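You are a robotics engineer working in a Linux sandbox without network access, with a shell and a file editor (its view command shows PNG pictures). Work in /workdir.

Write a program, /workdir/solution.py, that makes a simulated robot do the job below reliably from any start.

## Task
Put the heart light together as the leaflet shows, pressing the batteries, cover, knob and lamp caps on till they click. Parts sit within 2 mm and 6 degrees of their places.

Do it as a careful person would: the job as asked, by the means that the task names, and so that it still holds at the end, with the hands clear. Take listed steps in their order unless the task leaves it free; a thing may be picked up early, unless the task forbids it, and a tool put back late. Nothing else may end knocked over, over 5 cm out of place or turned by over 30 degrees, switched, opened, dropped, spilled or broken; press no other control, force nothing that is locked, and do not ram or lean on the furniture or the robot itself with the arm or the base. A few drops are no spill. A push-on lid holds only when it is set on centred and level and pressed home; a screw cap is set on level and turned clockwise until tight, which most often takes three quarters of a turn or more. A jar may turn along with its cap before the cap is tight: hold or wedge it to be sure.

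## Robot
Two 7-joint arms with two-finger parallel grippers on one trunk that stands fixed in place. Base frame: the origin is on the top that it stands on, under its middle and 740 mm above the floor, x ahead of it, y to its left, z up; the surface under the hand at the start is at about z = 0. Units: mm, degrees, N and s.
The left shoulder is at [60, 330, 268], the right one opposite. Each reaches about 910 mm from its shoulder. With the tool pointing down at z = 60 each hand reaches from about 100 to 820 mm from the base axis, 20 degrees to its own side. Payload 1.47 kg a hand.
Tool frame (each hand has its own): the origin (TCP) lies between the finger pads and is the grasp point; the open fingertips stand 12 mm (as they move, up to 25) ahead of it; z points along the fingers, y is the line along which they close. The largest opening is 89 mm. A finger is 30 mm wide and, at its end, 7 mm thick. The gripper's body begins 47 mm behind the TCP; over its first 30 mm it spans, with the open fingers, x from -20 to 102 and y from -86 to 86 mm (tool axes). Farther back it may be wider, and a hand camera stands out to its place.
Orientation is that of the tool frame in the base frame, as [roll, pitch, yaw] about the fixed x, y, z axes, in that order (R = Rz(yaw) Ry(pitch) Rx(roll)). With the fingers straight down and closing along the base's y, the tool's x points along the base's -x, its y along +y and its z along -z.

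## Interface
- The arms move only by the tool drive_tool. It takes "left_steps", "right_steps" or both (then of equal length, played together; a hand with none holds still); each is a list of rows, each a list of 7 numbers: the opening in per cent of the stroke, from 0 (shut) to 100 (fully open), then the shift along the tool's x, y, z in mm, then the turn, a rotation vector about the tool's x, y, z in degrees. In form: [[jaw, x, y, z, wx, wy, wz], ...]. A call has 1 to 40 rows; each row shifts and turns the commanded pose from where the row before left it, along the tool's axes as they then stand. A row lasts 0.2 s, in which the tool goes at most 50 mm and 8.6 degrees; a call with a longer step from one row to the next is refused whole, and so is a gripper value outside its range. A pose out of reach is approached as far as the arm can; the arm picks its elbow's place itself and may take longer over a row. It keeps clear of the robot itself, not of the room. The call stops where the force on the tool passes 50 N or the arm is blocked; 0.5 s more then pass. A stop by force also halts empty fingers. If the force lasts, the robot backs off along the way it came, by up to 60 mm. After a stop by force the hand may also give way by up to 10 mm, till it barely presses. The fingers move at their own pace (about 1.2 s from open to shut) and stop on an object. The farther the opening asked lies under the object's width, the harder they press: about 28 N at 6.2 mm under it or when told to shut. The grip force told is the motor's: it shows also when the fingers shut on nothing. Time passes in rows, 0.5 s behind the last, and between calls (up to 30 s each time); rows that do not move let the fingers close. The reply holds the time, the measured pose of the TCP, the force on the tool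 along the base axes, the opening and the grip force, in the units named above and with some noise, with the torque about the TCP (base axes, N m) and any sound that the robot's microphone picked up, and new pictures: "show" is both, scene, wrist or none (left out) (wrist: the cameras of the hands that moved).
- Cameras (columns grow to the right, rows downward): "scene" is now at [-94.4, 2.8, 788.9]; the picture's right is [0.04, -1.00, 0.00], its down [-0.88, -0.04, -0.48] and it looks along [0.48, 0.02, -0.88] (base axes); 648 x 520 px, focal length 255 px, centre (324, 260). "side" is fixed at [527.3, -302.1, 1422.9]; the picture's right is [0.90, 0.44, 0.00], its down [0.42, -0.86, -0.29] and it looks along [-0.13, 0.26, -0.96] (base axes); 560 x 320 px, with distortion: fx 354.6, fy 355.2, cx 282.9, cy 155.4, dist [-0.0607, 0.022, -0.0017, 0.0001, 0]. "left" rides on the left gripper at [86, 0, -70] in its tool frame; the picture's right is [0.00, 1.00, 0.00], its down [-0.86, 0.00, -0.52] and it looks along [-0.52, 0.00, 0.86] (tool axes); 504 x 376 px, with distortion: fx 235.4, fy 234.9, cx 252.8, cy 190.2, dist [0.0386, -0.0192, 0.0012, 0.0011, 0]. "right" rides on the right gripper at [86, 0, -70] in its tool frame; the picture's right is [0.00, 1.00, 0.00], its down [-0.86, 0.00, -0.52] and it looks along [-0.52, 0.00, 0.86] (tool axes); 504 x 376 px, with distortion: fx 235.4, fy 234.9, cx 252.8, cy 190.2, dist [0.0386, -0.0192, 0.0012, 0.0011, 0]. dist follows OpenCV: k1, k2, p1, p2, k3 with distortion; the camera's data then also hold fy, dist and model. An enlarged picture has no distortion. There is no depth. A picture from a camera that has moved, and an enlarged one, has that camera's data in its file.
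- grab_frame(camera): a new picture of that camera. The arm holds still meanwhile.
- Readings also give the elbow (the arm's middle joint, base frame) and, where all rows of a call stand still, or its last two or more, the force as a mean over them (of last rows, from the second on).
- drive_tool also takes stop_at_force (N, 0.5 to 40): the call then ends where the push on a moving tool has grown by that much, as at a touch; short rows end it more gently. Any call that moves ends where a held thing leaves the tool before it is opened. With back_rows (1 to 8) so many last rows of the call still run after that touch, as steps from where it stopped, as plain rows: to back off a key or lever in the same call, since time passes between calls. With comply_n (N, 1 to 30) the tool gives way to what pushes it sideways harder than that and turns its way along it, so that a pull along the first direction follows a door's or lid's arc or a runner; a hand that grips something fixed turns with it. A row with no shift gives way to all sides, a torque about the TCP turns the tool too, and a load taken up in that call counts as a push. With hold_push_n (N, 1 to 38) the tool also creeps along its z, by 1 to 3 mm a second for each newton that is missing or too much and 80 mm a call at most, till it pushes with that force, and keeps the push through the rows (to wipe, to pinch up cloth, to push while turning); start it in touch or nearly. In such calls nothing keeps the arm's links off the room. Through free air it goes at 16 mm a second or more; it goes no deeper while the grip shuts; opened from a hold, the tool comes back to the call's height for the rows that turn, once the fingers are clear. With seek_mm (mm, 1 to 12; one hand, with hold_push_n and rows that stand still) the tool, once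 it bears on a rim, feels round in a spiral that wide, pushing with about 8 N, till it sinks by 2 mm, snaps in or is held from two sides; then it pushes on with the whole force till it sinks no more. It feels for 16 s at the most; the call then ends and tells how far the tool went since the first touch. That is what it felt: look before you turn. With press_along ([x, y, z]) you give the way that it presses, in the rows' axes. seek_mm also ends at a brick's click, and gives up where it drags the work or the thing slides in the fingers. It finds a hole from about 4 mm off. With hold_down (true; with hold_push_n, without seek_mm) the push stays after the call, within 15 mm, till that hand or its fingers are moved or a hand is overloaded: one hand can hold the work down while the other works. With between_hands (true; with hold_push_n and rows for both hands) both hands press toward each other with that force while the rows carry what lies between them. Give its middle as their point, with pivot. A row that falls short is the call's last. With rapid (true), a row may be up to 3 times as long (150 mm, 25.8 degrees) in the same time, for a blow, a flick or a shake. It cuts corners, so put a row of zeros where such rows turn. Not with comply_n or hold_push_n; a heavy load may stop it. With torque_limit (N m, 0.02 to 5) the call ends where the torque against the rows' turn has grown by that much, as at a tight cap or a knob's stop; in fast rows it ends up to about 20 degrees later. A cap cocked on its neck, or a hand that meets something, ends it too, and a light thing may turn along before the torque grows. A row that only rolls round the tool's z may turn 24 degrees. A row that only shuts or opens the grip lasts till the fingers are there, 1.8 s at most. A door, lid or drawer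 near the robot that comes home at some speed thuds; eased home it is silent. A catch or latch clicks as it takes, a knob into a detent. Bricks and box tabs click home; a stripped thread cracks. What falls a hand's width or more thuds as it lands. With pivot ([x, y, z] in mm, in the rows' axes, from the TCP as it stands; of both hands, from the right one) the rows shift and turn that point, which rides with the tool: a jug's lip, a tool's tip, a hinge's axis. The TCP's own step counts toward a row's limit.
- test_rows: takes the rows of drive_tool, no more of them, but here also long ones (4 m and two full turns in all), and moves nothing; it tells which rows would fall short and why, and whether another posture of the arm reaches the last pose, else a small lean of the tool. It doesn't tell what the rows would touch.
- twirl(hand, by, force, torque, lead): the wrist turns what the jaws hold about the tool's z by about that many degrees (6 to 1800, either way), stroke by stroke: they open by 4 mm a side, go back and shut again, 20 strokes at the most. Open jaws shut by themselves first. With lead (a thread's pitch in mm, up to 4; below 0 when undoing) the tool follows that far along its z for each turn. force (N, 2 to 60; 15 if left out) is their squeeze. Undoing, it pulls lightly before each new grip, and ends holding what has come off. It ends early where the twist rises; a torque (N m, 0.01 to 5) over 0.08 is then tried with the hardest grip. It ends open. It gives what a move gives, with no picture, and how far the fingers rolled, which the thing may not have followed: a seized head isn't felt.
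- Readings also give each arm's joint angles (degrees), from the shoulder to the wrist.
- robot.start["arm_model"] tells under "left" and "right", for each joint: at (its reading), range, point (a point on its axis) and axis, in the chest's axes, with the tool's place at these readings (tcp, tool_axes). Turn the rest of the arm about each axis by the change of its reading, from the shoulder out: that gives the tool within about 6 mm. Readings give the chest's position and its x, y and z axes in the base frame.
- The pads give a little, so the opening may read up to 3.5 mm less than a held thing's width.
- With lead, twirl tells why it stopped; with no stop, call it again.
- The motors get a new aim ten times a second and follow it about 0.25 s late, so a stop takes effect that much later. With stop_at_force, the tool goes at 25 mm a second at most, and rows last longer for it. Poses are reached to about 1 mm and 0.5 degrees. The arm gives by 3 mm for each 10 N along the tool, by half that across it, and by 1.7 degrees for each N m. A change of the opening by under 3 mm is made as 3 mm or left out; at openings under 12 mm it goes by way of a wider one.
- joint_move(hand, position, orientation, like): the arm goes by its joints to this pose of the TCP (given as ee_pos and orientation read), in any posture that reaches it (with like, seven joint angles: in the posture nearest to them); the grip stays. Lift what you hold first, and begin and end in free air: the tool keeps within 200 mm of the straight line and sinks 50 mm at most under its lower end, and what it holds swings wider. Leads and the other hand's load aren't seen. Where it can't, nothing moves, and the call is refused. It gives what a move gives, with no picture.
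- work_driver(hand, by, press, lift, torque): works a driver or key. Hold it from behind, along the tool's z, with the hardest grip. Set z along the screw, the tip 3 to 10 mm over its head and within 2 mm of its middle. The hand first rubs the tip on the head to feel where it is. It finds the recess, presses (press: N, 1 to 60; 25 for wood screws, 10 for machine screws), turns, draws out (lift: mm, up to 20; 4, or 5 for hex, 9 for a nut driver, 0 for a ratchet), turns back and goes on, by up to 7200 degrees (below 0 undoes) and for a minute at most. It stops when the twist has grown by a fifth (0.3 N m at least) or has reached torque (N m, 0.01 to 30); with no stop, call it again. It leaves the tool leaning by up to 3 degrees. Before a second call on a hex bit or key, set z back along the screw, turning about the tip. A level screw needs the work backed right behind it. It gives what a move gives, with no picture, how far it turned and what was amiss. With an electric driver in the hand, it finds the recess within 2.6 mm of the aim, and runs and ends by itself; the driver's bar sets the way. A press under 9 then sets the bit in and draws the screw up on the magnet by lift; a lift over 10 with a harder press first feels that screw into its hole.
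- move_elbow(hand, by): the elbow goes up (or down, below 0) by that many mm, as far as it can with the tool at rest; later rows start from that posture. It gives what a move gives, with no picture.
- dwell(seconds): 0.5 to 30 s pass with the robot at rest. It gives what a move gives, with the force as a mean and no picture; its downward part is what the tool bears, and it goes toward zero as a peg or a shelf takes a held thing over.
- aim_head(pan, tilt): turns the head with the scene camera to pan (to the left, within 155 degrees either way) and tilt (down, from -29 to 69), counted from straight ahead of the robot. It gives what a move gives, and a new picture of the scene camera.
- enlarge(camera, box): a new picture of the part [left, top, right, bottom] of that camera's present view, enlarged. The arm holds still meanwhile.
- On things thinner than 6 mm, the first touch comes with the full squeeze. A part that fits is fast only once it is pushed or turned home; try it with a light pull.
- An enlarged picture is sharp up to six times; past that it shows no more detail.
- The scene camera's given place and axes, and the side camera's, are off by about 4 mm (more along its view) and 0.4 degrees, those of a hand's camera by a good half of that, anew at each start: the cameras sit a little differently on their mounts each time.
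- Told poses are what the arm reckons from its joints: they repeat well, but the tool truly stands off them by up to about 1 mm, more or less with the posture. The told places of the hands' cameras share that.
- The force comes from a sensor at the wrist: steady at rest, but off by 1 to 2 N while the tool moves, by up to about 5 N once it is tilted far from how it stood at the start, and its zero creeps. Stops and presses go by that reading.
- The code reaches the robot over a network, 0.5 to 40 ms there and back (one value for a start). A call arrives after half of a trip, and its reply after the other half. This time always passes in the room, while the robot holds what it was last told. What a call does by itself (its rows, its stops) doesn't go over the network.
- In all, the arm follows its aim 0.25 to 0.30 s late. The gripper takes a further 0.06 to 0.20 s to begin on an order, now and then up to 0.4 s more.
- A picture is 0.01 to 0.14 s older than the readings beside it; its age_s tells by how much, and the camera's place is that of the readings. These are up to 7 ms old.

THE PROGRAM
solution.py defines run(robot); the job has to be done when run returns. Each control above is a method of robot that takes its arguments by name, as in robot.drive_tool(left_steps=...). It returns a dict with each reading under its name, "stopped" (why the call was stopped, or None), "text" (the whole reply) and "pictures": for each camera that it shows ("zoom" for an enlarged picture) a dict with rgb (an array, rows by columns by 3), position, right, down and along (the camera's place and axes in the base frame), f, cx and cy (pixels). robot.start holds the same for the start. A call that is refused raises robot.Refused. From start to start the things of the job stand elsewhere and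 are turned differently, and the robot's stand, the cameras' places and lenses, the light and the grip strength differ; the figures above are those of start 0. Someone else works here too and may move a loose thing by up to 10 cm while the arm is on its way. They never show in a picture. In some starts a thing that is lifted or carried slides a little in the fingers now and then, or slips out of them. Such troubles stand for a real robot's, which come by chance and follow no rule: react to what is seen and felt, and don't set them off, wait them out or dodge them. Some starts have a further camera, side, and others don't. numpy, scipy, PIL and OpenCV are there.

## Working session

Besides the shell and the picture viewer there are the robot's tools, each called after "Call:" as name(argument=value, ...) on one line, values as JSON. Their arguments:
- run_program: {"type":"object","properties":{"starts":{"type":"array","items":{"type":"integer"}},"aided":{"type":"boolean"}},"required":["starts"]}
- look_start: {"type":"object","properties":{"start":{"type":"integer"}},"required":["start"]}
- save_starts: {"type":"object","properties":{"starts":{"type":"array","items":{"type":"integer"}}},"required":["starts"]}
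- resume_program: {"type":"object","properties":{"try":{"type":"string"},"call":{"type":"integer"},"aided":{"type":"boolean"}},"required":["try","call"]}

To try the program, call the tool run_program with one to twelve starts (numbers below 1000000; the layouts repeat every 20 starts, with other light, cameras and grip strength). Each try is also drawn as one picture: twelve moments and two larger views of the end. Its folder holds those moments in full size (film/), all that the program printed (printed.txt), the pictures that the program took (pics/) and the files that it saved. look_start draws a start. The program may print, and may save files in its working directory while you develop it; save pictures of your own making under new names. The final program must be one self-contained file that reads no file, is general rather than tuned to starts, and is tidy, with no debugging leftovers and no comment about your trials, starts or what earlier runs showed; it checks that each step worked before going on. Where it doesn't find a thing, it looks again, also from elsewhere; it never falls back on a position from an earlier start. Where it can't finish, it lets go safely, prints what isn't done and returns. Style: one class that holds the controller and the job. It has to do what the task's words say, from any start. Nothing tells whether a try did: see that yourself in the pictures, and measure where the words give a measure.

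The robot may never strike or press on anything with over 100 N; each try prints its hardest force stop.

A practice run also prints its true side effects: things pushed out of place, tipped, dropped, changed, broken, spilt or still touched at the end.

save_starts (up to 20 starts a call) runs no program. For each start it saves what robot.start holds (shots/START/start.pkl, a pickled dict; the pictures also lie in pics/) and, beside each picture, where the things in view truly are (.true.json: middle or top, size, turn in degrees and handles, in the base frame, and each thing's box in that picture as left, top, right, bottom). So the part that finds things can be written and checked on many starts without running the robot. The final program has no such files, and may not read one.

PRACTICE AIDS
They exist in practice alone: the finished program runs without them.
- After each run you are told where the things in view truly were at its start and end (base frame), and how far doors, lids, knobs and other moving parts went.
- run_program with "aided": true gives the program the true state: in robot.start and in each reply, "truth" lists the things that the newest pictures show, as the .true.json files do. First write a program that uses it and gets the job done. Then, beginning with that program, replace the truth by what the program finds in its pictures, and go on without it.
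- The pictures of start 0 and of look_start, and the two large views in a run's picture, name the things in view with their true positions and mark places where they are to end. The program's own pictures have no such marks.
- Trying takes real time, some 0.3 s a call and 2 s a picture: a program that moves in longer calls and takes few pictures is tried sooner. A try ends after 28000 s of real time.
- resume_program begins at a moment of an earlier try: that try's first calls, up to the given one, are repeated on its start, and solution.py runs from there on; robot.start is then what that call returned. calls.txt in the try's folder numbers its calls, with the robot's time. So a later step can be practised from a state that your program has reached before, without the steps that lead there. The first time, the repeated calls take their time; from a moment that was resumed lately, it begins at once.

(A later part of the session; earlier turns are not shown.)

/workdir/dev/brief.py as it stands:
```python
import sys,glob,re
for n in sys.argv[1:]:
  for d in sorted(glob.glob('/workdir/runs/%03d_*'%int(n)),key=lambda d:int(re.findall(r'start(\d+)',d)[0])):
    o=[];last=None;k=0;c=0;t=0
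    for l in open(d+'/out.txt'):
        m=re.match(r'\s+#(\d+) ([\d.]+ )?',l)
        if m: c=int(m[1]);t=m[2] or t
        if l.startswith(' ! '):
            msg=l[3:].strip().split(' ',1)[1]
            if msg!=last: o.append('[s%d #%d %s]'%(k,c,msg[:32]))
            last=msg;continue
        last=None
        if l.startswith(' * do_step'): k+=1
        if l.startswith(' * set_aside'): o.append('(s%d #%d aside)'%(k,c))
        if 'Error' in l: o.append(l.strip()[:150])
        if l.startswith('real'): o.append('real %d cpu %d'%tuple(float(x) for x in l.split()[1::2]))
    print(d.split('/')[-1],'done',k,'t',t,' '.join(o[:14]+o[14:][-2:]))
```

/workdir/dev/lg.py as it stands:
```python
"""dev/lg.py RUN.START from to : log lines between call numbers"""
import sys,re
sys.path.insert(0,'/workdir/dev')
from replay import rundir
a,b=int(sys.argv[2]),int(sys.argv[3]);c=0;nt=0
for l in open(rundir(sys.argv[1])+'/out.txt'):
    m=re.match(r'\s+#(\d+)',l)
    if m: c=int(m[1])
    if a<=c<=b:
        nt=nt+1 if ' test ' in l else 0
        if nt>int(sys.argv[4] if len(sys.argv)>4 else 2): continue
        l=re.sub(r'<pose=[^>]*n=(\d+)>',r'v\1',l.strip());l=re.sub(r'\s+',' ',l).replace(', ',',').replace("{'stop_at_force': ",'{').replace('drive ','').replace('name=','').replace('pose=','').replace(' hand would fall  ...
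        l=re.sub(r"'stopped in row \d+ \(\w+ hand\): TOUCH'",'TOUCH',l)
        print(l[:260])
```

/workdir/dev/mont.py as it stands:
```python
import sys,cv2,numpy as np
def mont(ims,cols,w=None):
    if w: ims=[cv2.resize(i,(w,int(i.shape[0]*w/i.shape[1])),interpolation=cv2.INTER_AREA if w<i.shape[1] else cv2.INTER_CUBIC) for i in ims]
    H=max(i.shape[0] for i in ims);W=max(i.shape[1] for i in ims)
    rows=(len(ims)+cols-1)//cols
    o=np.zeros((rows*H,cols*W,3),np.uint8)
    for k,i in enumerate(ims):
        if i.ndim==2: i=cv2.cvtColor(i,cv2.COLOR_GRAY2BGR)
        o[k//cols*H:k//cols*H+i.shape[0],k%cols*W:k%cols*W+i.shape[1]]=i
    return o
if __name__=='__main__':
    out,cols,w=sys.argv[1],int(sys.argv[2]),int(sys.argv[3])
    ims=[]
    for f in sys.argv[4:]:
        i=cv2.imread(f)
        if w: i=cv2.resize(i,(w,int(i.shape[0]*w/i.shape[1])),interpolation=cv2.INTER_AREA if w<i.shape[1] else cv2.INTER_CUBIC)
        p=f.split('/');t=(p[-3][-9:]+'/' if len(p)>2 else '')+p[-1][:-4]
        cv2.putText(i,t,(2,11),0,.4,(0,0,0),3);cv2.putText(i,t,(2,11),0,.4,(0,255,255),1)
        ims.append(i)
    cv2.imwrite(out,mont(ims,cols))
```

Call:
run_program(starts=[24,27,31,32,33,35,36,38,41,42,46,54], aided=true)

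```text
start 24: the program ran to its end; ended at 748 s after 520 calls; force stops 0; side effects: none; picture: runs/019_start24/film.png
truly, at the start (base frame, mm): lamp board middle [382.0, -123.0, 21.0], turned -92.0 degrees; red card heart middle [419.0, 135.0, 17.0], turned -90.0 degrees; silver card heart middle [418.0, -375.0, 17.0], turned -90.0 degrees; orange battery middle [276.0, 292.0, 11.0], turned -164.0 degrees; orange battery middle [453.0, 303.0, 11.0], turned 119.0 degrees; pink battery cover middle [409.0, -554.0, 21.0], turned -3.0 degrees; black knob middle [494.0, -579.0, 8.0], turned -46.0 degrees; red lamp cap middle [186.0, 176.0, 10.0], turned -87.0 degrees; red lamp cap middle [327.0, -578.0, 10.0], turned -163.0 degrees; white lamp cap middle [265.0, -305.0, 16.0], turned -90.0 degrees; white lamp cap middle [265.0, -470.0, 16.0], turned -90.0 degrees; white lamp cap middle [279.0, 242.0, 16.0], turned -73.0 degrees; white lamp cap middle [273.0, 183.0, 16.0], turned -10.0 degrees; yellow lamp cap middle [380.0, 336.0, 10.0], turned -12.0 degrees; yellow lamp cap middle [278.0, -432.0, 16.0], turned 88.0 degrees; yellow lamp cap middle [79.0, 81.0, 10.0], turned 103.0 degrees
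truly, at the end (base frame, mm): lamp board middle [382.0, -123.0, 21.0], turned -92.0 degrees; red card heart middle [381.0, -122.0, 25.0], turned -92.0 degrees; silver card heart middle [381.0, -123.0, 30.0], turned -92.0 degrees; orange battery middle [375.0, -123.0, 31.0], turned -91.0 degrees; orange battery middle [401.0, -123.0, 31.0], turned -92.0 degrees; pink battery cover middle [388.0, -123.0, 37.0], turned 88.0 degrees; black knob middle [302.0, -208.0, 33.0], turned 90.0 degrees; red lamp cap middle [304.0, -120.0, 43.0], turned -127.0 degrees; red lamp cap middle [432.0, -124.0, 43.0], turned -63.0 degrees; white lamp cap middle [343.0, -158.0, 43.0], turned -90.0 degrees; white lamp cap middle [437.0, -45.0, 43.0], turned -65.0 degrees; white lamp cap middle [345.0, -86.0, 43.0], turned -13.0 degrees; white lamp cap middle [432.0, -203.0, 43.0], turned -70.0 degrees; yellow lamp cap middle [460.0, -85.0, 43.0], turned 8.0 degrees; yellow lamp cap middle [457.0, -165.0, 43.0], turned 149.0 degrees; yellow lamp cap middle [387.0, -51.0, 43.0], turned 64.0 degrees
white cap: it is not where it was seen; looking again.
The heart light is put together.

start 27: the program ran to its end; ended at 699 s after 498 calls; force stops 0; side effects: none; picture: runs/019_start27/film.png
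truly, at the start (base frame, mm): lamp board middle [397.0, -114.0, 21.0], turned -91.0 degrees; red card heart middle [419.0, 135.0, 17.0], turned -90.0 degrees; silver card heart middle [418.0, -375.0, 17.0], turned -90.0 degrees; orange battery middle [492.0, 317.0, 11.0], turned 22.0 degrees; orange battery middle [382.0, 314.0, 12.0], turned -59.0 degrees; pink battery cover middle [418.0, -555.0, 21.0], turned 137.0 degrees; black knob middle [512.0, -562.0, 14.0], turned 31.0 degrees; red lamp cap middle [171.0, 54.0, 10.0], turned -15.0 degrees; red lamp cap middle [336.0, -578.0, 10.0], turned -133.0 degrees; white lamp cap middle [265.0, -305.0, 16.0], turned -90.0 degrees; white lamp cap middle [280.0, -483.0, 16.0], turned 2.0 degrees; white lamp cap middle [244.0, 216.0, 16.0], turned -155.0 degrees; white lamp cap middle [285.0, 113.0, 16.0], turned 147.0 degrees; yellow lamp cap middle [436.0, 320.0, 16.0], turned -27.0 degrees; yellow lamp cap middle [278.0, -433.0, 16.0], turned -72.0 degrees; yellow lamp cap middle [261.0, 47.0, 16.0], turned 85.0 degrees
truly, at the end (base frame, mm): lamp board middle [397.0, -114.0, 21.0], turned -91.0 degrees; red card heart middle [396.0, -114.0, 25.0], turned -91.0 degrees; silver card heart middle [397.0, -114.0, 30.0], turned -91.0 degrees; orange battery middle [416.0, -114.0, 31.0], turned -91.0 degrees; orange battery middle [390.0, -114.0, 31.0], turned -91.0 degrees; pink battery cover middle [403.0, -114.0, 37.0], turned -90.0 degrees; black knob middle [318.0, -201.0, 33.0], turned 91.0 degrees; red lamp cap middle [319.0, -113.0, 43.0], turned -56.0 degrees; red lamp cap middle [447.0, -115.0, 43.0], turned -33.0 degrees; white lamp cap middle [359.0, -149.0, 43.0], turned -90.0 degrees; white lamp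 cap middle [448.0, -194.0, 43.0], turned 61.0 degrees; white lamp cap middle [451.0, -36.0, 43.0], turned 165.0 degrees; white lamp cap middle [360.0, -77.0, 43.0], turned 48.0 degrees; yellow lamp cap middle [474.0, -75.0, 43.0], turned -92.0 degrees; yellow lamp cap middle [473.0, -155.0, 43.0], turned -12.0 degrees; yellow lamp cap middle [401.0, -42.0, 43.0], turned 43.0 degrees
The heart light is put together.

start 31: the program ran to its end; ended at 927 s after 663 calls; force stops 0; side effects: none; picture: runs/019_start31/film.png
truly, at the start (base frame, mm): lamp board middle [384.0, -73.0, 21.0], turned -84.0 degrees; red card heart middle [419.0, 185.0, 17.0], turned -90.0 degrees; silver card heart middle [418.0, -325.0, 17.0], turned -90.0 degrees; orange battery middle [285.0, 422.0, 5.0], turned 178.0 degrees; orange battery middle [364.0, 335.0, 11.0], turned 54.0 degrees; pink battery cover middle [499.0, -475.0, 21.0], turned 3.0 degrees; black knob middle [408.0, -481.0, 14.0], turned 172.0 degrees; red lamp cap middle [134.0, 150.0, 10.0], turned -105.0 degrees; red lamp cap middle [309.0, -567.0, 10.0], turned -2.0 degrees; white lamp cap middle [271.0, -241.0, 16.0], turned 46.0 degrees; white lamp cap middle [265.0, -420.0, 16.0], turned -90.0 degrees; white lamp cap middle [231.0, 276.0, 16.0], turned 24.0 degrees; white lamp cap middle [236.0, 139.0, 16.0], turned 144.0 degrees; yellow lamp cap middle [265.0, 335.0, 16.0], turned -90.0 degrees; yellow lamp cap middle [265.0, -365.0, 16.0], turned -90.0 degrees; yellow lamp cap middle [131.0, 208.0, 10.0], turned 95.0 degrees
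truly, at the end (base frame, mm): lamp board middle [384.0, -74.0, 21.0], turned -84.0 degrees; red card heart middle [382.0, -73.0, 25.0], turned -84.0 degrees; silver card heart middle [382.0, -74.0, 30.0], turned -85.0 degrees; orange battery middle [377.0, -74.0, 31.0], turned -84.0 degrees; orange battery middle [402.0, -72.0, 31.0], turned -85.0 degrees; pink battery cover middle [390.0, -73.0, 37.0], turned 96.0 degrees; black knob middle [314.0, -169.0, 33.0], turned -127.0 degrees; red lamp cap middle [306.0, -81.0, 43.0], turned -144.0 degrees; red lamp cap middle [433.0, -69.0, 43.0], turned 133.0 degrees; white lamp cap middle [349.0, -113.0, 43.0], turned -12.0 degrees; white lamp cap middle [428.0, 10.0, 43.0], turned -9.0 degrees; white lamp cap middle [342.0, -41.0, 43.0], turned -76.0 degrees; white lamp cap middle [443.0, -147.0, 43.0], turned 104.0 degrees; yellow lamp cap middle [463.0, -106.0, 43.0], turned -134.0 degrees; yellow lamp cap middle [455.0, -27.0, 43.0], turned -30.0 degrees; yellow lamp cap middle [392.0, -145.0, 43.0], turned 121.0 degrees
white cap: it is not where it was seen; looking again.
The heart light is put together.

start 32: the program ran to its end; ended at 823 s after 591 calls; force stops 0; side effects: none; picture: runs/019_start32/film.png
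truly, at the start (base frame, mm): lamp board middle [416.0, -18.0, 21.0], turned -96.0 degrees; red card heart middle [424.0, 243.0, 17.0], turned -91.0 degrees; silver card heart middle [418.0, -275.0, 17.0], turned -90.0 degrees; orange battery middle [315.0, 449.0, 9.0], turned -116.0 degrees; orange battery middle [467.0, 429.0, 11.0], turned 88.0 degrees; pink battery cover middle [510.0, -447.0, 21.0], turned 147.0 degrees; black knob middle [366.0, -464.0, 14.0], turned -52.0 degrees; red lamp cap middle [130.0, 249.0, 10.0], turned -39.0 degrees; red lamp cap middle [270.0, -472.0, 14.0], turned -29.0 degrees; white lamp cap middle [282.0, -198.0, 16.0], turned -100.0 degrees; white lamp cap middle [300.0, -290.0, 16.0], turned -98.0 degrees; white lamp cap middle [273.0, 341.0, 16.0], turned -91.0 degrees; white lamp cap middle [203.0, 146.0, 10.0], turned -176.0 degrees; yellow lamp cap middle [313.0, 376.0, 16.0], turned -174.0 degrees; yellow lamp cap middle [303.0, -400.0, 16.0], turned 74.0 degrees; yellow lamp cap middle [264.0, 237.0, 16.0], turned 131.0 degrees
truly, at the end (base frame, mm): lamp board middle [416.0, -18.0, 21.0], turned -96.0 degrees; red card heart middle [415.0, -18.0, 25.0], turned -96.0 degrees; silver card heart middle [416.0, -18.0, 30.0], turned -96.0 degrees; orange battery middle [409.0, -17.0, 31.0], turned -95.0 degrees; orange battery middle [435.0, -20.0, 31.0], turned -96.0 degrees; pink battery cover middle [422.0, -18.0, 37.0], turned -96.0 degrees; black knob middle [330.0, -98.0, 33.0], turned 28.0 degrees; red lamp cap middle [339.0, -10.0, 43.0], turned -39.0 degrees; red lamp cap middle [466.0, -23.0, 43.0], turned -130.0 degrees; white lamp cap middle [375.0, -50.0, 43.0], turned -120.0 degrees; white lamp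 cap middle [460.0, -102.0, 43.0], turned -57.0 degrees; white lamp cap middle [476.0, 56.0, 43.0], turned -131.0 degrees; white lamp cap middle [382.0, 22.0, 43.0], turned -76.0 degrees; yellow lamp cap middle [496.0, 15.0, 43.0], turned 146.0 degrees; yellow lamp cap middle [411.0, -90.0, 43.0], turned 134.0 degrees; yellow lamp cap middle [488.0, -65.0, 43.0], turned 91.0 degrees
The heart light is put together.

start 33: the program ran to its end; ended at 996 s after 724 calls; force stops 0; side effects: none; picture: runs/019_start33/film.png
truly, at the start (base frame, mm): lamp board middle [330.0, -18.0, 21.0], turned -87.0 degrees; red card heart middle [369.0, 235.0, 17.0], turned -90.0 degrees; silver card heart middle [368.0, -275.0, 17.0], turned -90.0 degrees; orange battery middle [307.0, 393.0, 11.0], turned 83.0 degrees; orange battery middle [194.0, 385.0, 11.0], turned -144.0 degrees; pink battery cover middle [294.0, -448.0, 21.0], turned -115.0 degrees; black knob middle [472.0, -443.0, 14.0], turned 24.0 degrees; red lamp cap middle [219.0, 192.0, 16.0], turned -64.0 degrees; white lamp cap middle [226.0, -196.0, 16.0], turned 66.0 degrees; white lamp cap middle [394.0, -406.0, 16.0], turned -92.0 degrees; white lamp cap middle [215.0, 330.0, 16.0], turned -90.0 degrees; white lamp cap middle [75.0, 208.0, 10.0], turned 65.0 degrees; yellow lamp cap middle [267.0, 432.0, 14.0], turned 131.0 degrees; yellow lamp cap middle [226.0, -301.0, 16.0], turned 17.0 degrees; yellow lamp cap middle [166.0, 216.0, 10.0], turned -159.0 degrees; yellow lamp cap middle [216.0, -377.0, 16.0], turned 1.0 degrees
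truly, at the end (base frame, mm): lamp board middle [330.0, -17.0, 21.0], turned -87.0 degrees; red card heart middle [329.0, -17.0, 25.0], turned -87.0 degrees; silver card heart middle [328.0, -18.0, 30.0], turned -87.0 degrees; orange battery middle [349.0, -16.0, 32.0], turned -88.0 degrees; orange battery middle [323.0, -18.0, 31.0], turned -87.0 degrees; pink battery cover middle [336.0, -17.0, 37.0], turned -86.0 degrees; black knob middle [257.0, -110.0, 33.0], turned 84.0 degrees; red lamp cap middle [252.0, -22.0, 43.0], turned -83.0 degrees; red lamp cap middle [380.0, -15.0, 43.0], turned 57.0 degrees; white lamp cap middle [294.0, -56.0, 43.0], turned -134.0 degrees; white lamp cap middle [377.0, 64.0, 43.0], turned -32.0 degrees; white lamp cap middle [290.0, 16.0, 43.0], turned -50.0 degrees; white lamp cap middle [386.0, -93.0, 43.0], turned -115.0 degrees; yellow lamp cap middle [404.0, 27.0, 43.0], turned 147.0 degrees; yellow lamp cap middle [408.0, -53.0, 43.0], turned 52.0 degrees; yellow lamp cap middle [328.0, 55.0, 43.0], turned -162.0 degrees
white cap: the arm was stopped on its way; looking again.
white cap: it is not where it was seen; looking again.
white cap: it is not where it was seen; looking again.
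white cap: it is not where it was seen; looking again.
white cap: it is not where it was seen; looking again.
The heart light is put together.

start 35: the program ran to its end; ended at 800 s after 570 calls; force stops 0; side effects: none; picture: runs/019_start35/film.png
truly, at the start (base frame, mm): lamp board middle [397.0, -70.0, 21.0], turned -91.0 degrees; red card heart middle [433.0, 194.0, 17.0], turned -90.0 degrees; silver card heart middle [419.0, -339.0, 17.0], turned -87.0 degrees; orange battery middle [355.0, 350.0, 12.0], turned -90.0 degrees; orange battery middle [273.0, 364.0, 11.0], turned 9.0 degrees; pink battery cover middle [280.0, -500.0, 21.0], turned -50.0 degrees; black knob middle [364.0, -524.0, 14.0], turned -97.0 degrees; red lamp cap middle [105.0, 234.0, 10.0], turned -136.0 degrees; red lamp cap middle [494.0, -508.0, 16.0], turned 9.0 degrees; white lamp cap middle [262.0, -376.0, 16.0], turned 19.0 degrees; white lamp cap middle [305.0, -367.0, 16.0], turned 116.0 degrees; white lamp cap middle [279.0, 290.0, 16.0], turned -90.0 degrees; white lamp cap middle [187.0, 121.0, 10.0], turned 97.0 degrees; yellow lamp cap middle [456.0, 350.0, 16.0], turned -3.0 degrees; yellow lamp cap middle [280.0, -423.0, 16.0], turned 76.0 degrees; yellow lamp cap middle [156.0, 177.0, 10.0], turned -120.0 degrees
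truly, at the end (base frame, mm): lamp board middle [397.0, -70.0, 21.0], turned -91.0 degrees; red card heart middle [396.0, -69.0, 25.0], turned -91.0 degrees; silver card heart middle [396.0, -70.0, 30.0], turned -91.0 degrees; orange battery middle [416.0, -70.0, 31.0], turned -92.0 degrees; orange battery middle [390.0, -70.0, 31.0], turned -91.0 degrees; pink battery cover middle [403.0, -70.0, 37.0], turned 89.0 degrees; black knob middle [318.0, -157.0, 33.0], turned -37.0 degrees; red lamp cap middle [447.0, -70.0, 43.0], turned 132.0 degrees; red lamp cap middle [319.0, -69.0, 43.0], turned 89.0 degrees; white lamp cap middle [450.0, 9.0, 43.0], turned 59.0 degrees; white lamp cap middle [359.0, -105.0, 43.0], turned 136.0 degrees; white lamp cap middle [448.0, -149.0, 43.0], turned -131.0 degrees; white lamp cap middle [360.0, -33.0, 43.0], turned 138.0 degrees; yellow lamp cap middle [400.0, 2.0, 43.0], turned -47.0 degrees; yellow lamp cap middle [474.0, -31.0, 43.0], turned 136.0 degrees; yellow lamp cap middle [473.0, -111.0, 43.0], turned 179.0 degrees
red cap: it is not where it was seen; looking again.
The heart light is put together.

start 36: the program ran to its end; ended at 783 s after 552 calls; force stops 0; side effects: none; picture: runs/019_start36/film.png
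truly, at the start (base frame, mm): lamp board middle [396.0, 35.0, 21.0], turned -95.0 degrees; red card heart middle [419.0, 285.0, 17.0], turned -90.0 degrees; silver card heart middle [418.0, -225.0, 17.0], turned -90.0 degrees; orange battery middle [475.0, 422.0, 11.0], turned -13.0 degrees; orange battery middle [373.0, 462.0, 11.0], turned -70.0 degrees; pink battery cover middle [357.0, -383.0, 21.0], turned 171.0 degrees; black knob middle [519.0, -400.0, 14.0], turned -48.0 degrees; red lamp cap middle [194.0, 334.0, 10.0], turned -178.0 degrees; red lamp cap middle [294.0, -366.0, 16.0], turned -15.0 degrees; white lamp cap middle [305.0, -220.0, 16.0], turned -16.0 degrees; white lamp cap middle [296.0, -323.0, 16.0], turned 110.0 degrees; white lamp cap middle [277.0, 393.0, 16.0], turned -66.0 degrees; white lamp cap middle [217.0, 291.0, 10.0], turned 169.0 degrees; yellow lamp cap middle [446.0, 474.0, 16.0], turned 154.0 degrees; yellow lamp cap middle [504.0, -354.0, 16.0], turned 53.0 degrees; yellow lamp cap middle [176.0, 231.0, 10.0], turned 159.0 degrees
truly, at the end (base frame, mm): lamp board middle [396.0, 35.0, 21.0], turned -95.0 degrees; red card heart middle [395.0, 36.0, 25.0], turned -95.0 degrees; silver card heart middle [395.0, 34.0, 30.0], turned -95.0 degrees; orange battery middle [415.0, 33.0, 31.0], turned -95.0 degrees; orange battery middle [389.0, 36.0, 31.0], turned -95.0 degrees; pink battery cover middle [402.0, 35.0, 37.0], turned -95.0 degrees; black knob middle [311.0, -46.0, 33.0], turned 11.0 degrees; red lamp cap middle [446.0, 31.0, 43.0], turned 142.0 degrees; red lamp cap middle [318.0, 42.0, 43.0], turned 125.0 degrees; white lamp cap middle [355.0, 2.0, 43.0], turned 4.0 degrees; white lamp cap middle [441.0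, -48.0, 43.0], turned 149.0 degrees; white lamp cap middle [455.0, 109.0, 43.0], turned -106.0 degrees; white lamp cap middle [361.0, 74.0, 43.0], turned 168.0 degrees; yellow lamp cap middle [468.0, -11.0, 43.0], turned 96.0 degrees; yellow lamp cap middle [392.0, -37.0, 43.0], turned 92.0 degrees; yellow lamp cap middle [404.0, 107.0, 43.0], turned 140.0 degrees
The heart light is put together.

start 38: the program ran to its end; ended at 935 s after 678 calls; force stops 0; side effects: none; picture: runs/019_start38/film.png
truly, at the start (base frame, mm): lamp board middle [381.0, 27.0, 21.0], turned -90.0 degrees; red card heart middle [419.0, 285.0, 17.0], turned -90.0 degrees; silver card heart middle [418.0, -225.0, 17.0], turned -90.0 degrees; orange battery middle [335.0, 490.0, 9.0], turned 98.0 degrees; orange battery middle [315.0, 421.0, 11.0], turned 174.0 degrees; pink battery cover middle [331.0, -401.0, 21.0], turned -124.0 degrees; black knob middle [511.0, -366.0, 14.0], turned 109.0 degrees; red lamp cap middle [73.0, 208.0, 10.0], turned 40.0 degrees; red lamp cap middle [403.0, -427.0, 13.0], turned -160.0 degrees; white lamp cap middle [456.0, -354.0, 16.0], turned 84.0 degrees; white lamp cap middle [260.0, -288.0, 16.0], turned 7.0 degrees; white lamp cap middle [265.0, 380.0, 16.0], turned -90.0 degrees; white lamp cap middle [216.0, 292.0, 10.0], turned -66.0 degrees; yellow lamp cap middle [223.0, 427.0, 14.0], turned 97.0 degrees; yellow lamp cap middle [302.0, -216.0, 16.0], turned -101.0 degrees; yellow lamp cap middle [173.0, 239.0, 10.0], turned -49.0 degrees
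truly, at the end (base frame, mm): lamp board middle [381.0, 27.0, 21.0], turned -90.0 degrees; red card heart middle [379.0, 28.0, 25.0], turned -90.0 degrees; silver card heart middle [380.0, 27.0, 30.0], turned -90.0 degrees; orange battery middle [374.0, 27.0, 32.0], turned -90.0 degrees; orange battery middle [400.0, 27.0, 31.0], turned -91.0 degrees; pink battery cover middle [387.0, 27.0, 37.0], turned -90.0 degrees; black knob middle [302.0, -61.0, 33.0], turned 171.0 degrees; red lamp cap middle [303.0, 27.0, 43.0], turned 6.0 degrees; red lamp cap middle [431.0, 27.0, 43.0], turned -100.0 degrees; white lamp cap middle [433.0, 106.0, 43.0], turned 139.0 degrees; white lamp cap middle [343.0, -9.0, 43.0], turned 8.0 degrees; white lamp cap middle [343.0, 63.0, 43.0], turned -110.0 degrees; white lamp cap middle [433.0, -52.0, 43.0], turned -6.0 degrees; yellow lamp cap middle [383.0, 99.0, 43.0], turned 58.0 degrees; yellow lamp cap middle [383.0, -45.0, 43.0], turned -61.0 degrees; yellow lamp cap middle [457.0, 67.0, 43.0], turned -9.0 degrees
red cap: it is not where it was seen; looking again.
The heart light is put together.

start 41: the program ran to its end; ended at 999 s after 723 calls; force stops 0; side effects: none; picture: runs/019_start41/film.png
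truly, at the start (base frame, mm): lamp board middle [354.0, -84.0, 21.0], turned -90.0 degrees; red card heart middle [419.0, 185.0, 17.0], turned -90.0 degrees; silver card heart middle [418.0, -325.0, 17.0], turned -90.0 degrees; orange battery middle [369.0, 312.0, 11.0], turned 1.0 degrees; orange battery middle [243.0, 411.0, 5.0], turned -140.0 degrees; pink battery cover middle [373.0, -507.0, 21.0], turned -136.0 degrees; black knob middle [468.0, -494.0, 14.0], turned -95.0 degrees; red lamp cap middle [274.0, 174.0, 16.0], turned 151.0 degrees; red lamp cap middle [286.0, -505.0, 16.0], turned 146.0 degrees; white lamp cap middle [269.0, -381.0, 16.0], turned 41.0 degrees; white lamp cap middle [234.0, -430.0, 16.0], turned 162.0 degrees; white lamp cap middle [265.0, 280.0, 16.0], turned -90.0 degrees; white lamp cap middle [136.0, 105.0, 10.0], turned -13.0 degrees; yellow lamp cap middle [443.0, 327.0, 16.0], turned 3.0 degrees; yellow lamp cap middle [290.0, -440.0, 16.0], turned 84.0 degrees; yellow lamp cap middle [124.0, 175.0, 10.0], turned -131.0 degrees
truly, at the end (base frame, mm): lamp board middle [354.0, -84.0, 21.0], turned -90.0 degrees; red card heart middle [353.0, -83.0, 25.0], turned -90.0 degrees; silver card heart middle [353.0, -84.0, 30.0], turned -90.0 degrees; orange battery middle [373.0, -84.0, 31.0], turned -90.0 degrees; orange battery middle [347.0, -84.0, 31.0], turned -90.0 degrees; pink battery cover middle [360.0, -84.0, 37.0], turned -90.0 degrees; black knob middle [276.0, -172.0, 33.0], turned -35.0 degrees; red lamp cap middle [276.0, -84.0, 43.0], turned 131.0 degrees; red lamp cap middle [404.0, -84.0, 43.0], turned 166.0 degrees; white lamp cap middle [316.0, -48.0, 43.0], turned -180.0 degrees; white lamp cap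 middle [406.0, -5.0, 43.0], turned -159.0 degrees; white lamp cap middle [406.0, -163.0, 43.0], turned -131.0 degrees; white lamp cap middle [316.0, -120.0, 43.0], turned -93.0 degrees; yellow lamp cap middle [430.0, -124.0, 43.0], turned -37.0 degrees; yellow lamp cap middle [356.0, -156.0, 43.0], turned 144.0 degrees; yellow lamp cap middle [430.0, -44.0, 43.0], turned -103.0 degrees
white cap: the fingers met something on their way down; looking again.
white cap: the fingers met something on their way down; looking again.
white cap: the fingers met something on their way down; looking again.
white cap: the fingers met something on their way down; looking again.
The heart light is put together.

start 42: the program ran to its end; ended at 1385 s after 1013 calls; force stops 0; side effects: none; picture: runs/019_start42/film.png
truly, at the start (base frame, mm): lamp board middle [253.0, -76.0, 21.0], turned -86.0 degrees; red card heart middle [325.0, 186.0, 17.0], turned -89.0 degrees; silver card heart middle [318.0, -325.0, 17.0], turned -90.0 degrees; orange battery middle [244.0, 339.0, 12.0], turned -89.0 degrees; orange battery middle [387.0, 372.0, 11.0], turned -178.0 degrees; pink battery cover middle [247.0, -531.0, 19.0], turned 118.0 degrees; black knob middle [319.0, -528.0, 8.0], turned -116.0 degrees; red lamp cap middle [83.0, 219.0, 10.0], turned 51.0 degrees; red lamp cap middle [169.0, -514.0, 16.0], turned -2.0 degrees; white lamp cap middle [193.0, -262.0, 16.0], turned 150.0 degrees; white lamp cap middle [160.0, 298.0, 16.0], turned -99.0 degrees; white lamp cap middle [57.0, 148.0, 10.0], turned -165.0 degrees; yellow lamp cap middle [200.0, 352.0, 16.0], turned -62.0 degrees; yellow lamp cap middle [305.0, -463.0, 16.0], turned -104.0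 degrees; yellow lamp cap middle [41.0, 205.0, 10.0], turned -130.0 degrees; yellow lamp cap middle [165.0, -310.0, 16.0], turned -90.0 degrees
truly, at the end (base frame, mm): lamp board middle [253.0, -75.0, 21.0], turned -86.0 degrees; red card heart middle [252.0, -75.0, 25.0], turned -86.0 degrees; silver card heart middle [253.0, -76.0, 30.0], turned -86.0 degrees; orange battery middle [246.0, -76.0, 31.0], turned -86.0 degrees; orange battery middle [272.0, -74.0, 31.0], turned -86.0 degrees; pink battery cover middle [259.0, -75.0, 37.0], turned -86.0 degrees; black knob middle [181.0, -169.0, 33.0], turned 45.0 degrees; red lamp cap middle [175.0, -81.0, 43.0], turned 0.0 degrees; red lamp cap middle [303.0, -72.0, 43.0], turned 38.0 degrees; white lamp cap middle [213.0, -42.0, 43.0], turned -105.0 degrees; white lamp cap middle [218.0, -114.0, 43.0], turned 7.0 degrees; white lamp cap middle [310.0, -151.0, 43.0], turned -153.0 degrees; white lamp cap middle [300.0, 7.0, 43.0], turned 157.0 degrees; yellow lamp cap middle [332.0, -110.0, 43.0], turned 108.0 degrees; yellow lamp cap middle [260.0, -147.0, 43.0], turned -23.0 degrees; yellow lamp cap middle [326.0, -30.0, 43.0], turned 31.0 degrees
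yellow cap: it is not where it was seen; looking again.
The heart light is put together.

start 46: the program ran to its end; ended at 1575 s after 1104 calls; force stops 0; side effects: none; picture: runs/019_start46/film.png
truly, at the start (base frame, mm): lamp board middle [345.0, -27.0, 21.0], turned -174.0 degrees; red card heart middle [369.0, 235.0, 17.0], turned -90.0 degrees; silver card heart middle [368.0, -275.0, 17.0], turned -90.0 degrees; orange battery middle [342.0, 415.0, 11.0], turned 156.0 degrees; orange battery middle [238.0, 465.0, 5.0], turned -48.0 degrees; pink battery cover middle [295.0, -427.0, 21.0], turned -90.0 degrees; black knob middle [394.0, -451.0, 14.0], turned -60.0 degrees; red lamp cap middle [229.0, 180.0, 16.0], turned 174.0 degrees; red lamp cap middle [231.0, -451.0, 16.0], turned -76.0 degrees; white lamp cap middle [237.0, -216.0, 16.0], turned -49.0 degrees; white lamp cap middle [215.0, -370.0, 16.0], turned -90.0 degrees; white lamp cap middle [214.0, 347.0, 16.0], turned -111.0 degrees; white lamp cap middle [185.0, 270.0, 16.0], turned 40.0 degrees; yellow lamp cap middle [258.0, 407.0, 16.0], turned -62.0 degrees; yellow lamp cap middle [215.0, -315.0, 16.0], turned -90.0 degrees; yellow lamp cap middle [37.0, 201.0, 10.0], turned -48.0 degrees
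truly, at the end (base frame, mm): lamp board middle [346.0, -27.0, 21.0], turned -174.0 degrees; red card heart middle [346.0, -26.0, 25.0], turned -174.0 degrees; silver card heart middle [346.0, -26.0, 30.0], turned -174.0 degrees; orange battery middle [348.0, -46.0, 32.0], turned -173.0 degrees; orange battery middle [345.0, -20.0, 31.0], turned -173.0 degrees; pink battery cover middle [346.0, -33.0, 37.0], turned 7.0 degrees; black knob middle [249.0, 41.0, 33.0], turned 40.0 degrees; red lamp cap middle [337.0, 51.0, 43.0], turned 154.0 degrees; red lamp cap middle [351.0, -76.0, 43.0], turned 24.0 degrees; white lamp cap middle [377.0, 15.0, 43.0], turned -30.0 degrees; white lamp cap middle [430.0, -70.0, 43.0], turned -108.0 degrees; white lamp cap middle [273.0, -87.0, 43.0], turned -132.0 degrees; white lamp cap middle [306.0, 7.0, 43.0], turned 160.0 degrees; yellow lamp cap middle [258.0, 407.0, 16.0], turned -62.0 degrees; yellow lamp cap middle [274.0, -37.0, 43.0], turned -90.0 degrees; yellow lamp cap middle [37.0, 201.0, 10.0], turned -48.0 degrees
yellow cap: the fingers did not close on it; looking again.
Stopped: the yellow cap could not be fitted. Not fitted: yellow cap, yellow cap, yellow cap

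start 54: the program ran to its end; ended at 875 s after 620 calls; force stops 0; side effects: none; picture: runs/019_start54/film.png
truly, at the start (base frame, mm): lamp board middle [302.0, -122.0, 21.0], turned -5.0 degrees; red card heart middle [378.0, 134.0, 17.0], turned -89.0 degrees; silver card heart middle [364.0, -380.0, 17.0], turned -92.0 degrees; orange battery middle [412.0, 288.0, 11.0], turned 148.0 degrees; orange battery middle [167.0, 285.0, 5.0], turned -90.0 degrees; pink battery cover middle [169.0, -539.0, 20.0], turned -32.0 degrees; black knob middle [416.0, -526.0, 14.0], turned -115.0 degrees; red lamp cap middle [132.0, 164.0, 10.0], turned -93.0 degrees; red lamp cap middle [427.0, -571.0, 16.0], turned -175.0 degrees; white lamp cap middle [213.0, -305.0, 16.0], turned -92.0 degrees; white lamp cap middle [230.0, -512.0, 16.0], turned -68.0 degrees; white lamp cap middle [232.0, 245.0, 16.0], turned 100.0 degrees; white lamp cap middle [96.0, 76.0, 10.0], turned -74.0 degrees; yellow lamp cap middle [257.0, 374.0, 10.0], turned 167.0 degrees; yellow lamp cap middle [210.0, -415.0, 16.0], turned -92.0 degrees; yellow lamp cap middle [239.0, 59.0, 16.0], turned -22.0 degrees
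truly, at the end (base frame, mm): lamp board middle [302.0, -122.0, 21.0], turned -5.0 degrees; red card heart middle [302.0, -123.0, 25.0], turned -5.0 degrees; silver card heart middle [301.0, -124.0, 30.0], turned -5.0 degrees; orange battery middle [303.0, -104.0, 32.0], turned -5.0 degrees; orange battery middle [301.0, -129.0, 32.0], turned -5.0 degrees; pink battery cover middle [302.0, -116.0, 37.0], turned -6.0 degrees; black knob middle [382.0, -208.0, 33.0], turned -55.0 degrees; red lamp cap middle [306.0, -73.0, 43.0], turned -113.0 degrees; red lamp cap middle [294.0, -200.0, 43.0], turned -115.0 degrees; white lamp cap middle [262.0, -157.0, 43.0], turned -112.0 degrees; white lamp cap middle [228.0, -63.0, 43.0], turned 34.0 degrees; white lamp cap middle [385.0, -78.0, 43.0], turned 64.0 degrees; white lamp cap middle [334.0, -164.0, 43.0], turned -70.0 degrees; yellow lamp cap middle [230.0, -114.0, 43.0], turned 109.0 degrees; yellow lamp cap middle [348.0, -50.0, 43.0], turned 25.0 degrees; yellow lamp cap middle [269.0, -43.0, 43.0], turned -22.0 degrees
white cap: it is not where it was seen; looking again.
white cap: it is not where it was seen; looking again.
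The heart light is put together.
```

```bash
cd /workdir; python3 dev/brief.py 19 | grep 'start46\|start33\|start42'; grep -n 'do_step\|find yellow\|set_aside\| pick ' runs/019_start46/out.txt | tail -80 | cut -c1-150 | awk -F'[:]' '{print $2}' | sed 's/\[-\?[0-9.]*,[-0-9.]*,42.70\]//' | tail -76
```

```text
019_start33 done 16 t 995.5  (s7 #299 aside) [s9 #368 the arm was stopped on its way] [s11 #440 it is not where it was seen] [s11 #450 it is not where it was seen] [s11 #459 it is not where it was seen] [s11 #468 it is not where it was seen] (s12 #526 aside) (s14 #642 aside) real 1907 cpu 48
019_start42 done 16 t 1385.2  (s6 #276 aside) (s8 #361 aside) (s9 #440 aside) (s10 #511 aside) (s13 #646 aside) (s13 #709 aside) (s13 #772 aside) (s14 #871 aside) [s15 #903 it is not where it was seen] real 2574 cpu 81
019_start46 done 13 t 1575.3  (s1 #91 aside) (s11 #395 aside) (s13 #527 aside) (s13 #548 aside) (s13 #569 aside) (s13 #595 aside) (s13 #616 aside) (s13 #637 aside) (s13 #664 aside) (s13 #685 aside) (s13 #708 aside) (s13 #732 aside) (s13 #756 aside) (s13 #777 aside) [s13 #1100 the yellow cap could not be fitt] real 2483 cpu 73
 * do_step white cap [-78.54, 51.55, 42.70] -> None
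 * find yellow cap [71.60, 1.80, 42.70] -> <name=yellow cap pose=[ 216.37 -315.3    16.  ] h180.0 t0.0>
 * pick <name=yellow cap pose=[ 215.   -315.18   16.  ] h63.4 t0.0> [71.60, 1.80, 42.70] -> True
 * do_step yellow cap [71.60, 1.80, 42.70] -> None
 * find yellow cap [39.77, 75.41, 42.70] -> <name=yellow cap pose=[ 139.01 -380.53   10.  ] h26.6 t0.0>
 * pick <name=yellow cap pose=[ 141.35 -378.91   10.27] h9.4 t161.2> [39.77, 75.41, 42.70] -> True
 * set_aside  -> None
 * find yellow cap [39.77, 75.41, 42.70] -> <name=yellow cap pose=[169.82 -10.14  11.67] h-160.1 t93.9>
 * pick <name=yellow cap pose=[172.59 -10.55  10.68] h18.8 t88.0> [39.77, 75.41, 42.70] -> True
 * set_aside  -> None
 * find yellow cap [39.77, 75.41, 42.70] -> <name=yellow cap pose=[169.92 -20.17   9.08] h19.9 t87.8>
 * pick <name=yellow cap pose=[170.18 -20.18  10.75] h19.6 t87.5> [39.77, 75.41, 42.70] -> True
 * set_aside  -> None
 * find yellow cap [39.77, 75.41, 42.70] -> <name=yellow cap pose=[170.43 -19.45   9.32] h19.7 t87.7>
 * pick <name=yellow cap pose=[170.72 -19.58  10.84] h19.7 t87.4> [39.77, 75.41, 42.70] -> True
 * set_aside  -> None
 * find yellow cap [39.77, 75.41, 42.70] -> <name=yellow cap pose=[170.29 -20.14   9.33] h159.2 t91.6>
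 * pick <name=yellow cap pose=[170.55 -20.4   10.8 ] h-19.6 t87.6> [39.77, 75.41, 42.70] -> True
 * set_aside  -> None
 * find yellow cap [39.77, 75.41, 42.70] -> <name=yellow cap pose=[170.05  -9.65   9.64] h-19.7 t88.3>
 * pick <name=yellow cap pose=[170.46  -9.41  10.8 ] h-19.9 t87.6> [39.77, 75.41, 42.70] -> True
 * set_aside  -> None
 * find yellow cap [39.77, 75.41, 42.70] -> <name=yellow cap pose=[169.9  -10.47   9.  ] h-19.9 t87.6>
 * pick <name=yellow cap pose=[170.71 -10.39  11.2 ] h-20.5 t85.2> [39.77, 75.41, 42.70] -> True
 * set_aside  -> None
 * find yellow cap [39.77, 75.41, 42.70] -> <name=yellow cap pose=[169.98 -20.23   9.21] h20.3 t88.9>
 * pick <name=yellow cap pose=[170.49 -19.76  10.84] h19.5 t87.0> [39.77, 75.41, 42.70] -> True
 * set_aside  -> None
 * find yellow cap [39.77, 75.41, 42.70] -> <name=yellow cap pose=[170.01 -20.18  10.19] h20.2 t88.6>
 * pick <name=yellow cap pose=[168.4  -20.71  10.79] h20.2 t87.6> [39.77, 75.41, 42.70] -> True
 * set_aside  -> None
 * find yellow cap [39.77, 75.41, 42.70] -> <name=yellow cap pose=[170.11 -19.71   9.31] h-19.4 t88.3>
 * pick <name=yellow cap pose=[170.86 -19.91  10.54] h-18.4 t89.2> [39.77, 75.41, 42.70] -> True
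 * set_aside  -> None
 * find yellow cap [39.77, 75.41, 42.70] -> <name=yellow cap pose=[170.7  -19.63  10.51] h20.6 t89.1>
 * pick <name=yellow cap pose=[171.91 -18.43  10.58] h19.6 t88.9> [39.77, 75.41, 42.70] -> True
 * set_aside  -> None
 * find yellow cap [39.77, 75.41, 42.70] -> <name=yellow cap pose=[170.36 -20.15  10.66] h-19.7 t72.4>
 * pick <name=yellow cap pose=[168.23 -22.2   11.29] h-21.2 t84.6> [39.77, 75.41, 42.70] -> True
 * set_aside  -> None
 * find yellow cap [39.77, 75.41, 42.70] -> <name=yellow cap pose=[170.42 -19.56   8.89] h159.7 t91.7>
 * pick <name=yellow cap pose=[171.29 -20.09  10.55] h-18.1 t89.1> [39.77, 75.41, 42.70] -> True
 * set_aside  -> None
 * find yellow cap [39.77, 75.41, 42.70] -> <name=yellow cap pose=[170.09 -19.96   9.98] h19.7 t87.8>
 * pick <name=yellow cap pose=[168.34 -20.11  10.42] h20.9 t89.8> [39.77, 75.41, 42.70] -> True
 * set_aside  -> None
 * find yellow cap [39.77, 75.41, 42.70] -> <name=yellow cap pose=[169.53 -19.83   8.65] h-19.1 t88.6>
 * pick <name=yellow cap pose=[170.56 -20.41  10.55] h-19.2 t88.9> [39.77, 75.41, 42.70] -> True
 * set_aside  -> None
 * find yellow cap [39.77, 75.41, 42.70] -> <name=yellow cap pose=[170.18 -20.54   9.46] h20.1 t88.2>
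 * pick <name=yellow cap pose=[171.1  -19.92  10.85] h19.9 t87.3> [39.77, 75.41, 42.70] -> True
 * set_aside  -> None
 * find yellow cap [39.77, 75.41, 42.70] -> <name=yellow cap pose=[170.21 -19.93  10.06] h20.4 t88.5>
 * pick <name=yellow cap pose=[168.71 -20.41  10.5 ] h20.4 t89.3> [39.77, 75.41, 42.70] -> True
 * set_aside  -> None
 * find yellow cap [39.77, 75.41, 42.70] -> <name=yellow cap pose=[170.32 -19.83  10.28] h25.0 t89.9>
 * pick <name=yellow cap pose=[170.1  -20.17  10.54] h20.6 t89.1> [39.77, 75.41, 42.70] -> True
 * set_aside  -> None
 * find yellow cap [39.77, 75.41, 42.70] -> <name=yellow cap pose=[170.82 -20.23  10.67] h-0.1 t73.1>
 ! pick the fingers did not close on it
 * find yellow cap [39.77, 75.41, 42.70] -> <name=yellow cap pose=[163.17 -19.12  10.  ] h180.0 t0.0>
 * pick <name=yellow cap pose=[161.36 -22.35  10.5 ] h179.1 t130.1> [39.77, 75.41, 42.70] -> True
 * set_aside  -> None
 * find yellow cap [39.77, 75.41, 42.70] -> <name=yellow cap pose=[169.91 -20.29  11.47] h160.2 t114.5>
 * pick <name=yellow cap pose=[176.05 -22.28  10.79] h-20.7 t87.7> [39.77, 75.41, 42.70] -> True
 * set_aside  -> None
 * find yellow cap [39.77, 75.41, 42.70] -> <name=yellow cap pose=[170.11 -20.88   9.93] h-20.2 t83.6>
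 * pick <name=yellow cap pose=[168.9  -19.59  11.12] h-20.2 t85.6> [39.77, 75.41, 42.70] -> True
 * set_aside  -> None
 * find yellow cap [39.77, 75.41, 42.70] -> <name=yellow cap pose=[169.96 -19.99   8.71] h-18.6 t89.5>
 * pick <name=yellow cap pose=[171.42 -20.58  10.91] h-21.0 t87.0> [39.77, 75.41, 42.70] -> True
 * set_aside  -> None
 * find yellow cap [39.77, 75.41, 42.70] -> <name=yellow cap pose=[169.86 -20.09   9.49] h-160.6 t90.6>
 * pick <name=yellow cap pose=[170.82 -20.22  11.19] h20.9 t85.2> [39.77, 75.41, 42.70] -> True
 * set_aside  -> None
 ! do_step the yellow cap could not be fitted
```

```bash
cd /workdir; python3 dev/lg.py 19.46 527 570 4 | grep -v 'take_stock' | cut -c1-210;  python3 dev/show.py 19.46 530 531 535 541
```

```text
#527 729.1 r [204.9,2.2,40.6] [-179.7,-50.1,-160.3] F [-0.7,0.3,0.6] w 29.2 0.1 q [57,32,-6,112,26,82,-164]
* set_aside -> None
* find yellow cap [39.77,75.41,42.70] -> <yellow cap [169.82 -10.14 11.67] h-160.1 t93.9>
* choose_grasp <yellow cap [169.82 -10.14 11.67] h-160.1 t93.9> [39.77,75.41,42.70] -> <tool=[176.8 -7.59 32.07] h-159.9 t165.0 direct=False cost=128.28 hand=right>
#530 732.4 r [195.0,-1.0,105.2] [-168.0,-8.5,144.4] F [-0.1,0.4,0.3] w 37.3 0.0 q [69,-2,-7,140,12,53,-91]
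loose yellow(173,-10) white(298,-275) yellow(257,406) yellow(40,203) white(443,-337)
* measure_part <yellow cap [172.94 -11.11 10.71] h18.7 t87.9> [v532] -> <[172.94 -11.11 9.03] h129.4 t87.9 score=0.98>
* choose_grasp <yellow cap [172.94 -11.11 10.71] h18.7 t87.9> [39.77,75.41,42.70] -> <tool=[179.98 -8.75 30.9 ] h-161.5 t165.0 direct=False cost=123.51 hand=right>
#534 735.7 r [189.5,-5.4,69.2] [179.9,-14.7,-161.2] F [-0.2,0.3,0.5] w 37.3 0.0 q [68,1,-5,143,14,46,-146]
* measure_part <yellow cap [172.59 -10.55 10.68] h18.8 t88.0> [v532,v535] -> <[172.59 -10.55 9.41] h-85.2 t88.0 score=0.94>
* choose_grasp <yellow cap [172.59 -10.55 10.68] h18.8 t88.0> [39.77,75.41,42.70] -> <tool=[179.63 -8.18 30.87] h-161.4 t165.0 direct=False cost=123.55 hand=right>
#537 737.2 r {6} [186.1,-6.5,55.6] [179.9,-14.8,-161.3] F [0.1,0.3,0.6] w 37.3 0.0 q [68,3,-5,144,15,44,-147]
#538 740.0 r {5} [179.6,-8.2,29.8] [179.7,-15.2,-161.2] F [-0.3,0.3,0.2] w 37.3 0.2 q [68,6,-3,145,18,39,-149]
#539 741.7 r [179.5,-8.3,29.7] [179.7,-15.2,-161.2] F [0.1,0.1,0.4] w 20.5 28.1 q [68,6,-3,145,18,39,-149]
#540 743.1 r {6} [179.3,-8.5,39.8] [179.7,-15.2,-161.2] F [0.1,0.3,0.0] w 20.5 27.8 q [68,5,-3,145,17,41,-148]
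#541 744.5 r [189.4,-5.3,75.5] [179.7,-15.2,-161.2] F [0.0,0.2,0.6] w 20.5 27.6 q [67,0,-4,143,14,48,-146]
* pick <yellow cap [172.59 -10.55 10.68] h18.8 t88.0> [39.77,75.41,42.70] -> True
grip [ 2.03 -0.01 20.27] z [0.97 0. 0.23] x [ 0.23 0. -0.97]
* line_up [39.77,75.41,42.70] -> None
* set_in [39.77,75.41,42.70] -> False
* measure_held -> <[182.21 -7.7 55.04] h14.4 t87.4 score=0.89>
grip [ 1.94 -0.07 21.74] z [0.98 0. 0.22] x [ 0.22 0. -0.98]
#544 746.1 r [177.2,-17.5,77.1] [-179.7,-14.9,-160.4] F [0.2,0.5,0.2] w 20.5 28.3 q [67,-2,-3,146,13,47,-145]
#545 748.3 r {5} [177.0,-17.8,37.3] [-180.0,-14.8,-160.3] F [-0.1,0.3,0.4] w 20.5 28.3 q [67,4,-2,147,16,40,-148]
#546 750.9 r {3} [176.9,-17.6,29.6] [-180.0,-14.8,-160.3] F [0.2,0.2,0.8] w 20.5 28.2 q [67,5,-2,147,17,38,-149] [TOUCH]
#547 752.5 r [176.9,-17.6,29.5] [-180.0,-14.8,-160.3] F [-0.1,0.7,0.3] w 29.2 0.0 q [67,5,-2,147,17,38,-149]
#548 753.6 r [182.1,-15.5,49.3] [179.9,-14.8,-160.3] F [-0.1,0.4,0.4] w 29.2 0.0 q [66,2,-3,146,15,42,-148]
* set_aside -> None
* find yellow cap [39.77,75.41,42.70] -> <yellow cap [169.92 -20.17 9.08] h19.9 t87.8>
* choose_grasp <yellow cap [169.92 -20.17 9.08] h19.9 t87.8> [39.77,75.41,42.70] -> <tool=[176.92 -17.67 29.27] h-160.3 t165.0 direct=False cost=123.43 hand=right>
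#551 756.6 r [195.2,-11.3,101.7] [-167.5,-8.6,143.9] F [0.2,0.2,0.3] w 37.3 0.0 q [63,-3,-1,142,12,53,-91]
loose yellow(171,-19) white(298,-275) yellow(257,406) yellow(40,203) white(443,-337)
* measure_part <yellow cap [170.75 -21.35 11. ] h19.3 t86.2> [v553] -> <[170.75 -21.35 7.07] h146.3 t86.2 score=0.96>
* choose_grasp <yellow cap [170.75 -21.35 11. ] h19.3 t86.2> [39.77,75.41,42.70] -> <tool=[177.76 -18.91 31.13] h-160.9 t165.0 direct=False cost=122.14 hand=right>
#555 759.8 r [188.0,-15.3,70.3] [179.7,-15.3,-160.7] F [-0.3,0.4,0.5] w 37.3 0.1 q [63,0,0,145,14,47,-147]
* measure_part <yellow cap [170.18 -20.18 10.75] h19.6 t87.5> [v553,v556] -> <[170.18 -20.18 9.44] h93.5 t87.5 score=0.90>
* choose_grasp <yellow cap [170.18 -20.18 10.75] h19.6 t87.5> [39.77,75.41,42.70] -> <tool=[177.19 -17.72 30.93] h-160.6 t165.0 direct=False cost=123.21 hand=right>
#558 761.5 r {6} [183.3,-15.3,56.2] [-179.8,-15.4,-160.3] F [0.0,0.1,0.5] w 37.3 0.0 q [63,2,0,145,14,44,-148]
#559 764.3 r {5} [177.0,-17.5,31.1] [179.9,-14.9,-160.3] F [0.1,0.1,0.3] w 37.3 0.1 q [64,5,0,147,16,39,-149]
#560 766.0 r [176.9,-17.5,31.1] [179.9,-14.9,-160.3] F [0.0,0.2,0.6] w 20.7 28.0 q [64,5,0,147,16,39,-149]
#561 767.4 r {6} [176.9,-18.2,40.4] [180.0,-14.9,-160.3] F [0.2,0.3,0.1] w 20.7 28.1 q [63,3,0,147,16,40,-148]
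#562 768.7 r [186.1,-14.6,77.9] [179.9,-14.8,-160.3] F [-0.2,0.3,0.4] w 20.7 27.9 q [62,-1,0,145,13,48,-147]
* pick <yellow cap [170.18 -20.18 10.75] h19.6 t87.5> [39.77,75.41,42.70] -> True
grip [ 1.76 -0.3 21.52] z [0.98 0.01 0.22] x [ 0.22 0. -0.98]
* line_up [39.77,75.41,42.70] -> None
* set_in [39.77,75.41,42.70] -> False
* measure_held -> <[179.25 -16.99 56.21] h20.4 t87.8 score=0.91>
grip [ 1.47 0.02 22.82] z [0.98 0.01 0.22] x [ 0.22 0. -0.98]
#565 770.4 r [176.8,-17.5,78.5] [179.9,-14.9,-160.2] F [0.2,0.4,0.2] w 20.7 27.7 q [63,-2,0,146,14,48,-146]
#566 772.7 r {5} [177.0,-17.4,38.3] [-180.0,-15.0,-160.2] F [0.0,0.4,0.5] w 20.7 28.0 q [63,4,1,147,16,40,-148]
#567 775.1 r {3} [177.3,-17.0,31.0] [-180.0,-14.9,-160.2] F [0.0,0.1,1.1] w 20.7 28.1 q [62,5,1,147,16,39,-149] [TOUCH]
#568 776.7 r [177.3,-16.9,30.9] [-180.0,-14.9,-159.7] F [0.1,0.4,0.5] w 29.2 0.1 q [62,5,1,147,16,39,-149]
#569 777.9 r [182.8,-15.7,50.3] [-180.0,-14.9,-159.7] F [-0.2,0.3,0.1] w 29.2 0.0 q [62,2,1,146,14,43,-148]
* set_aside -> None
* find yellow cap [39.77,75.41,42.70] -> <yellow cap [170.43 -19.45 9.32] h19.7 t87.7>
```

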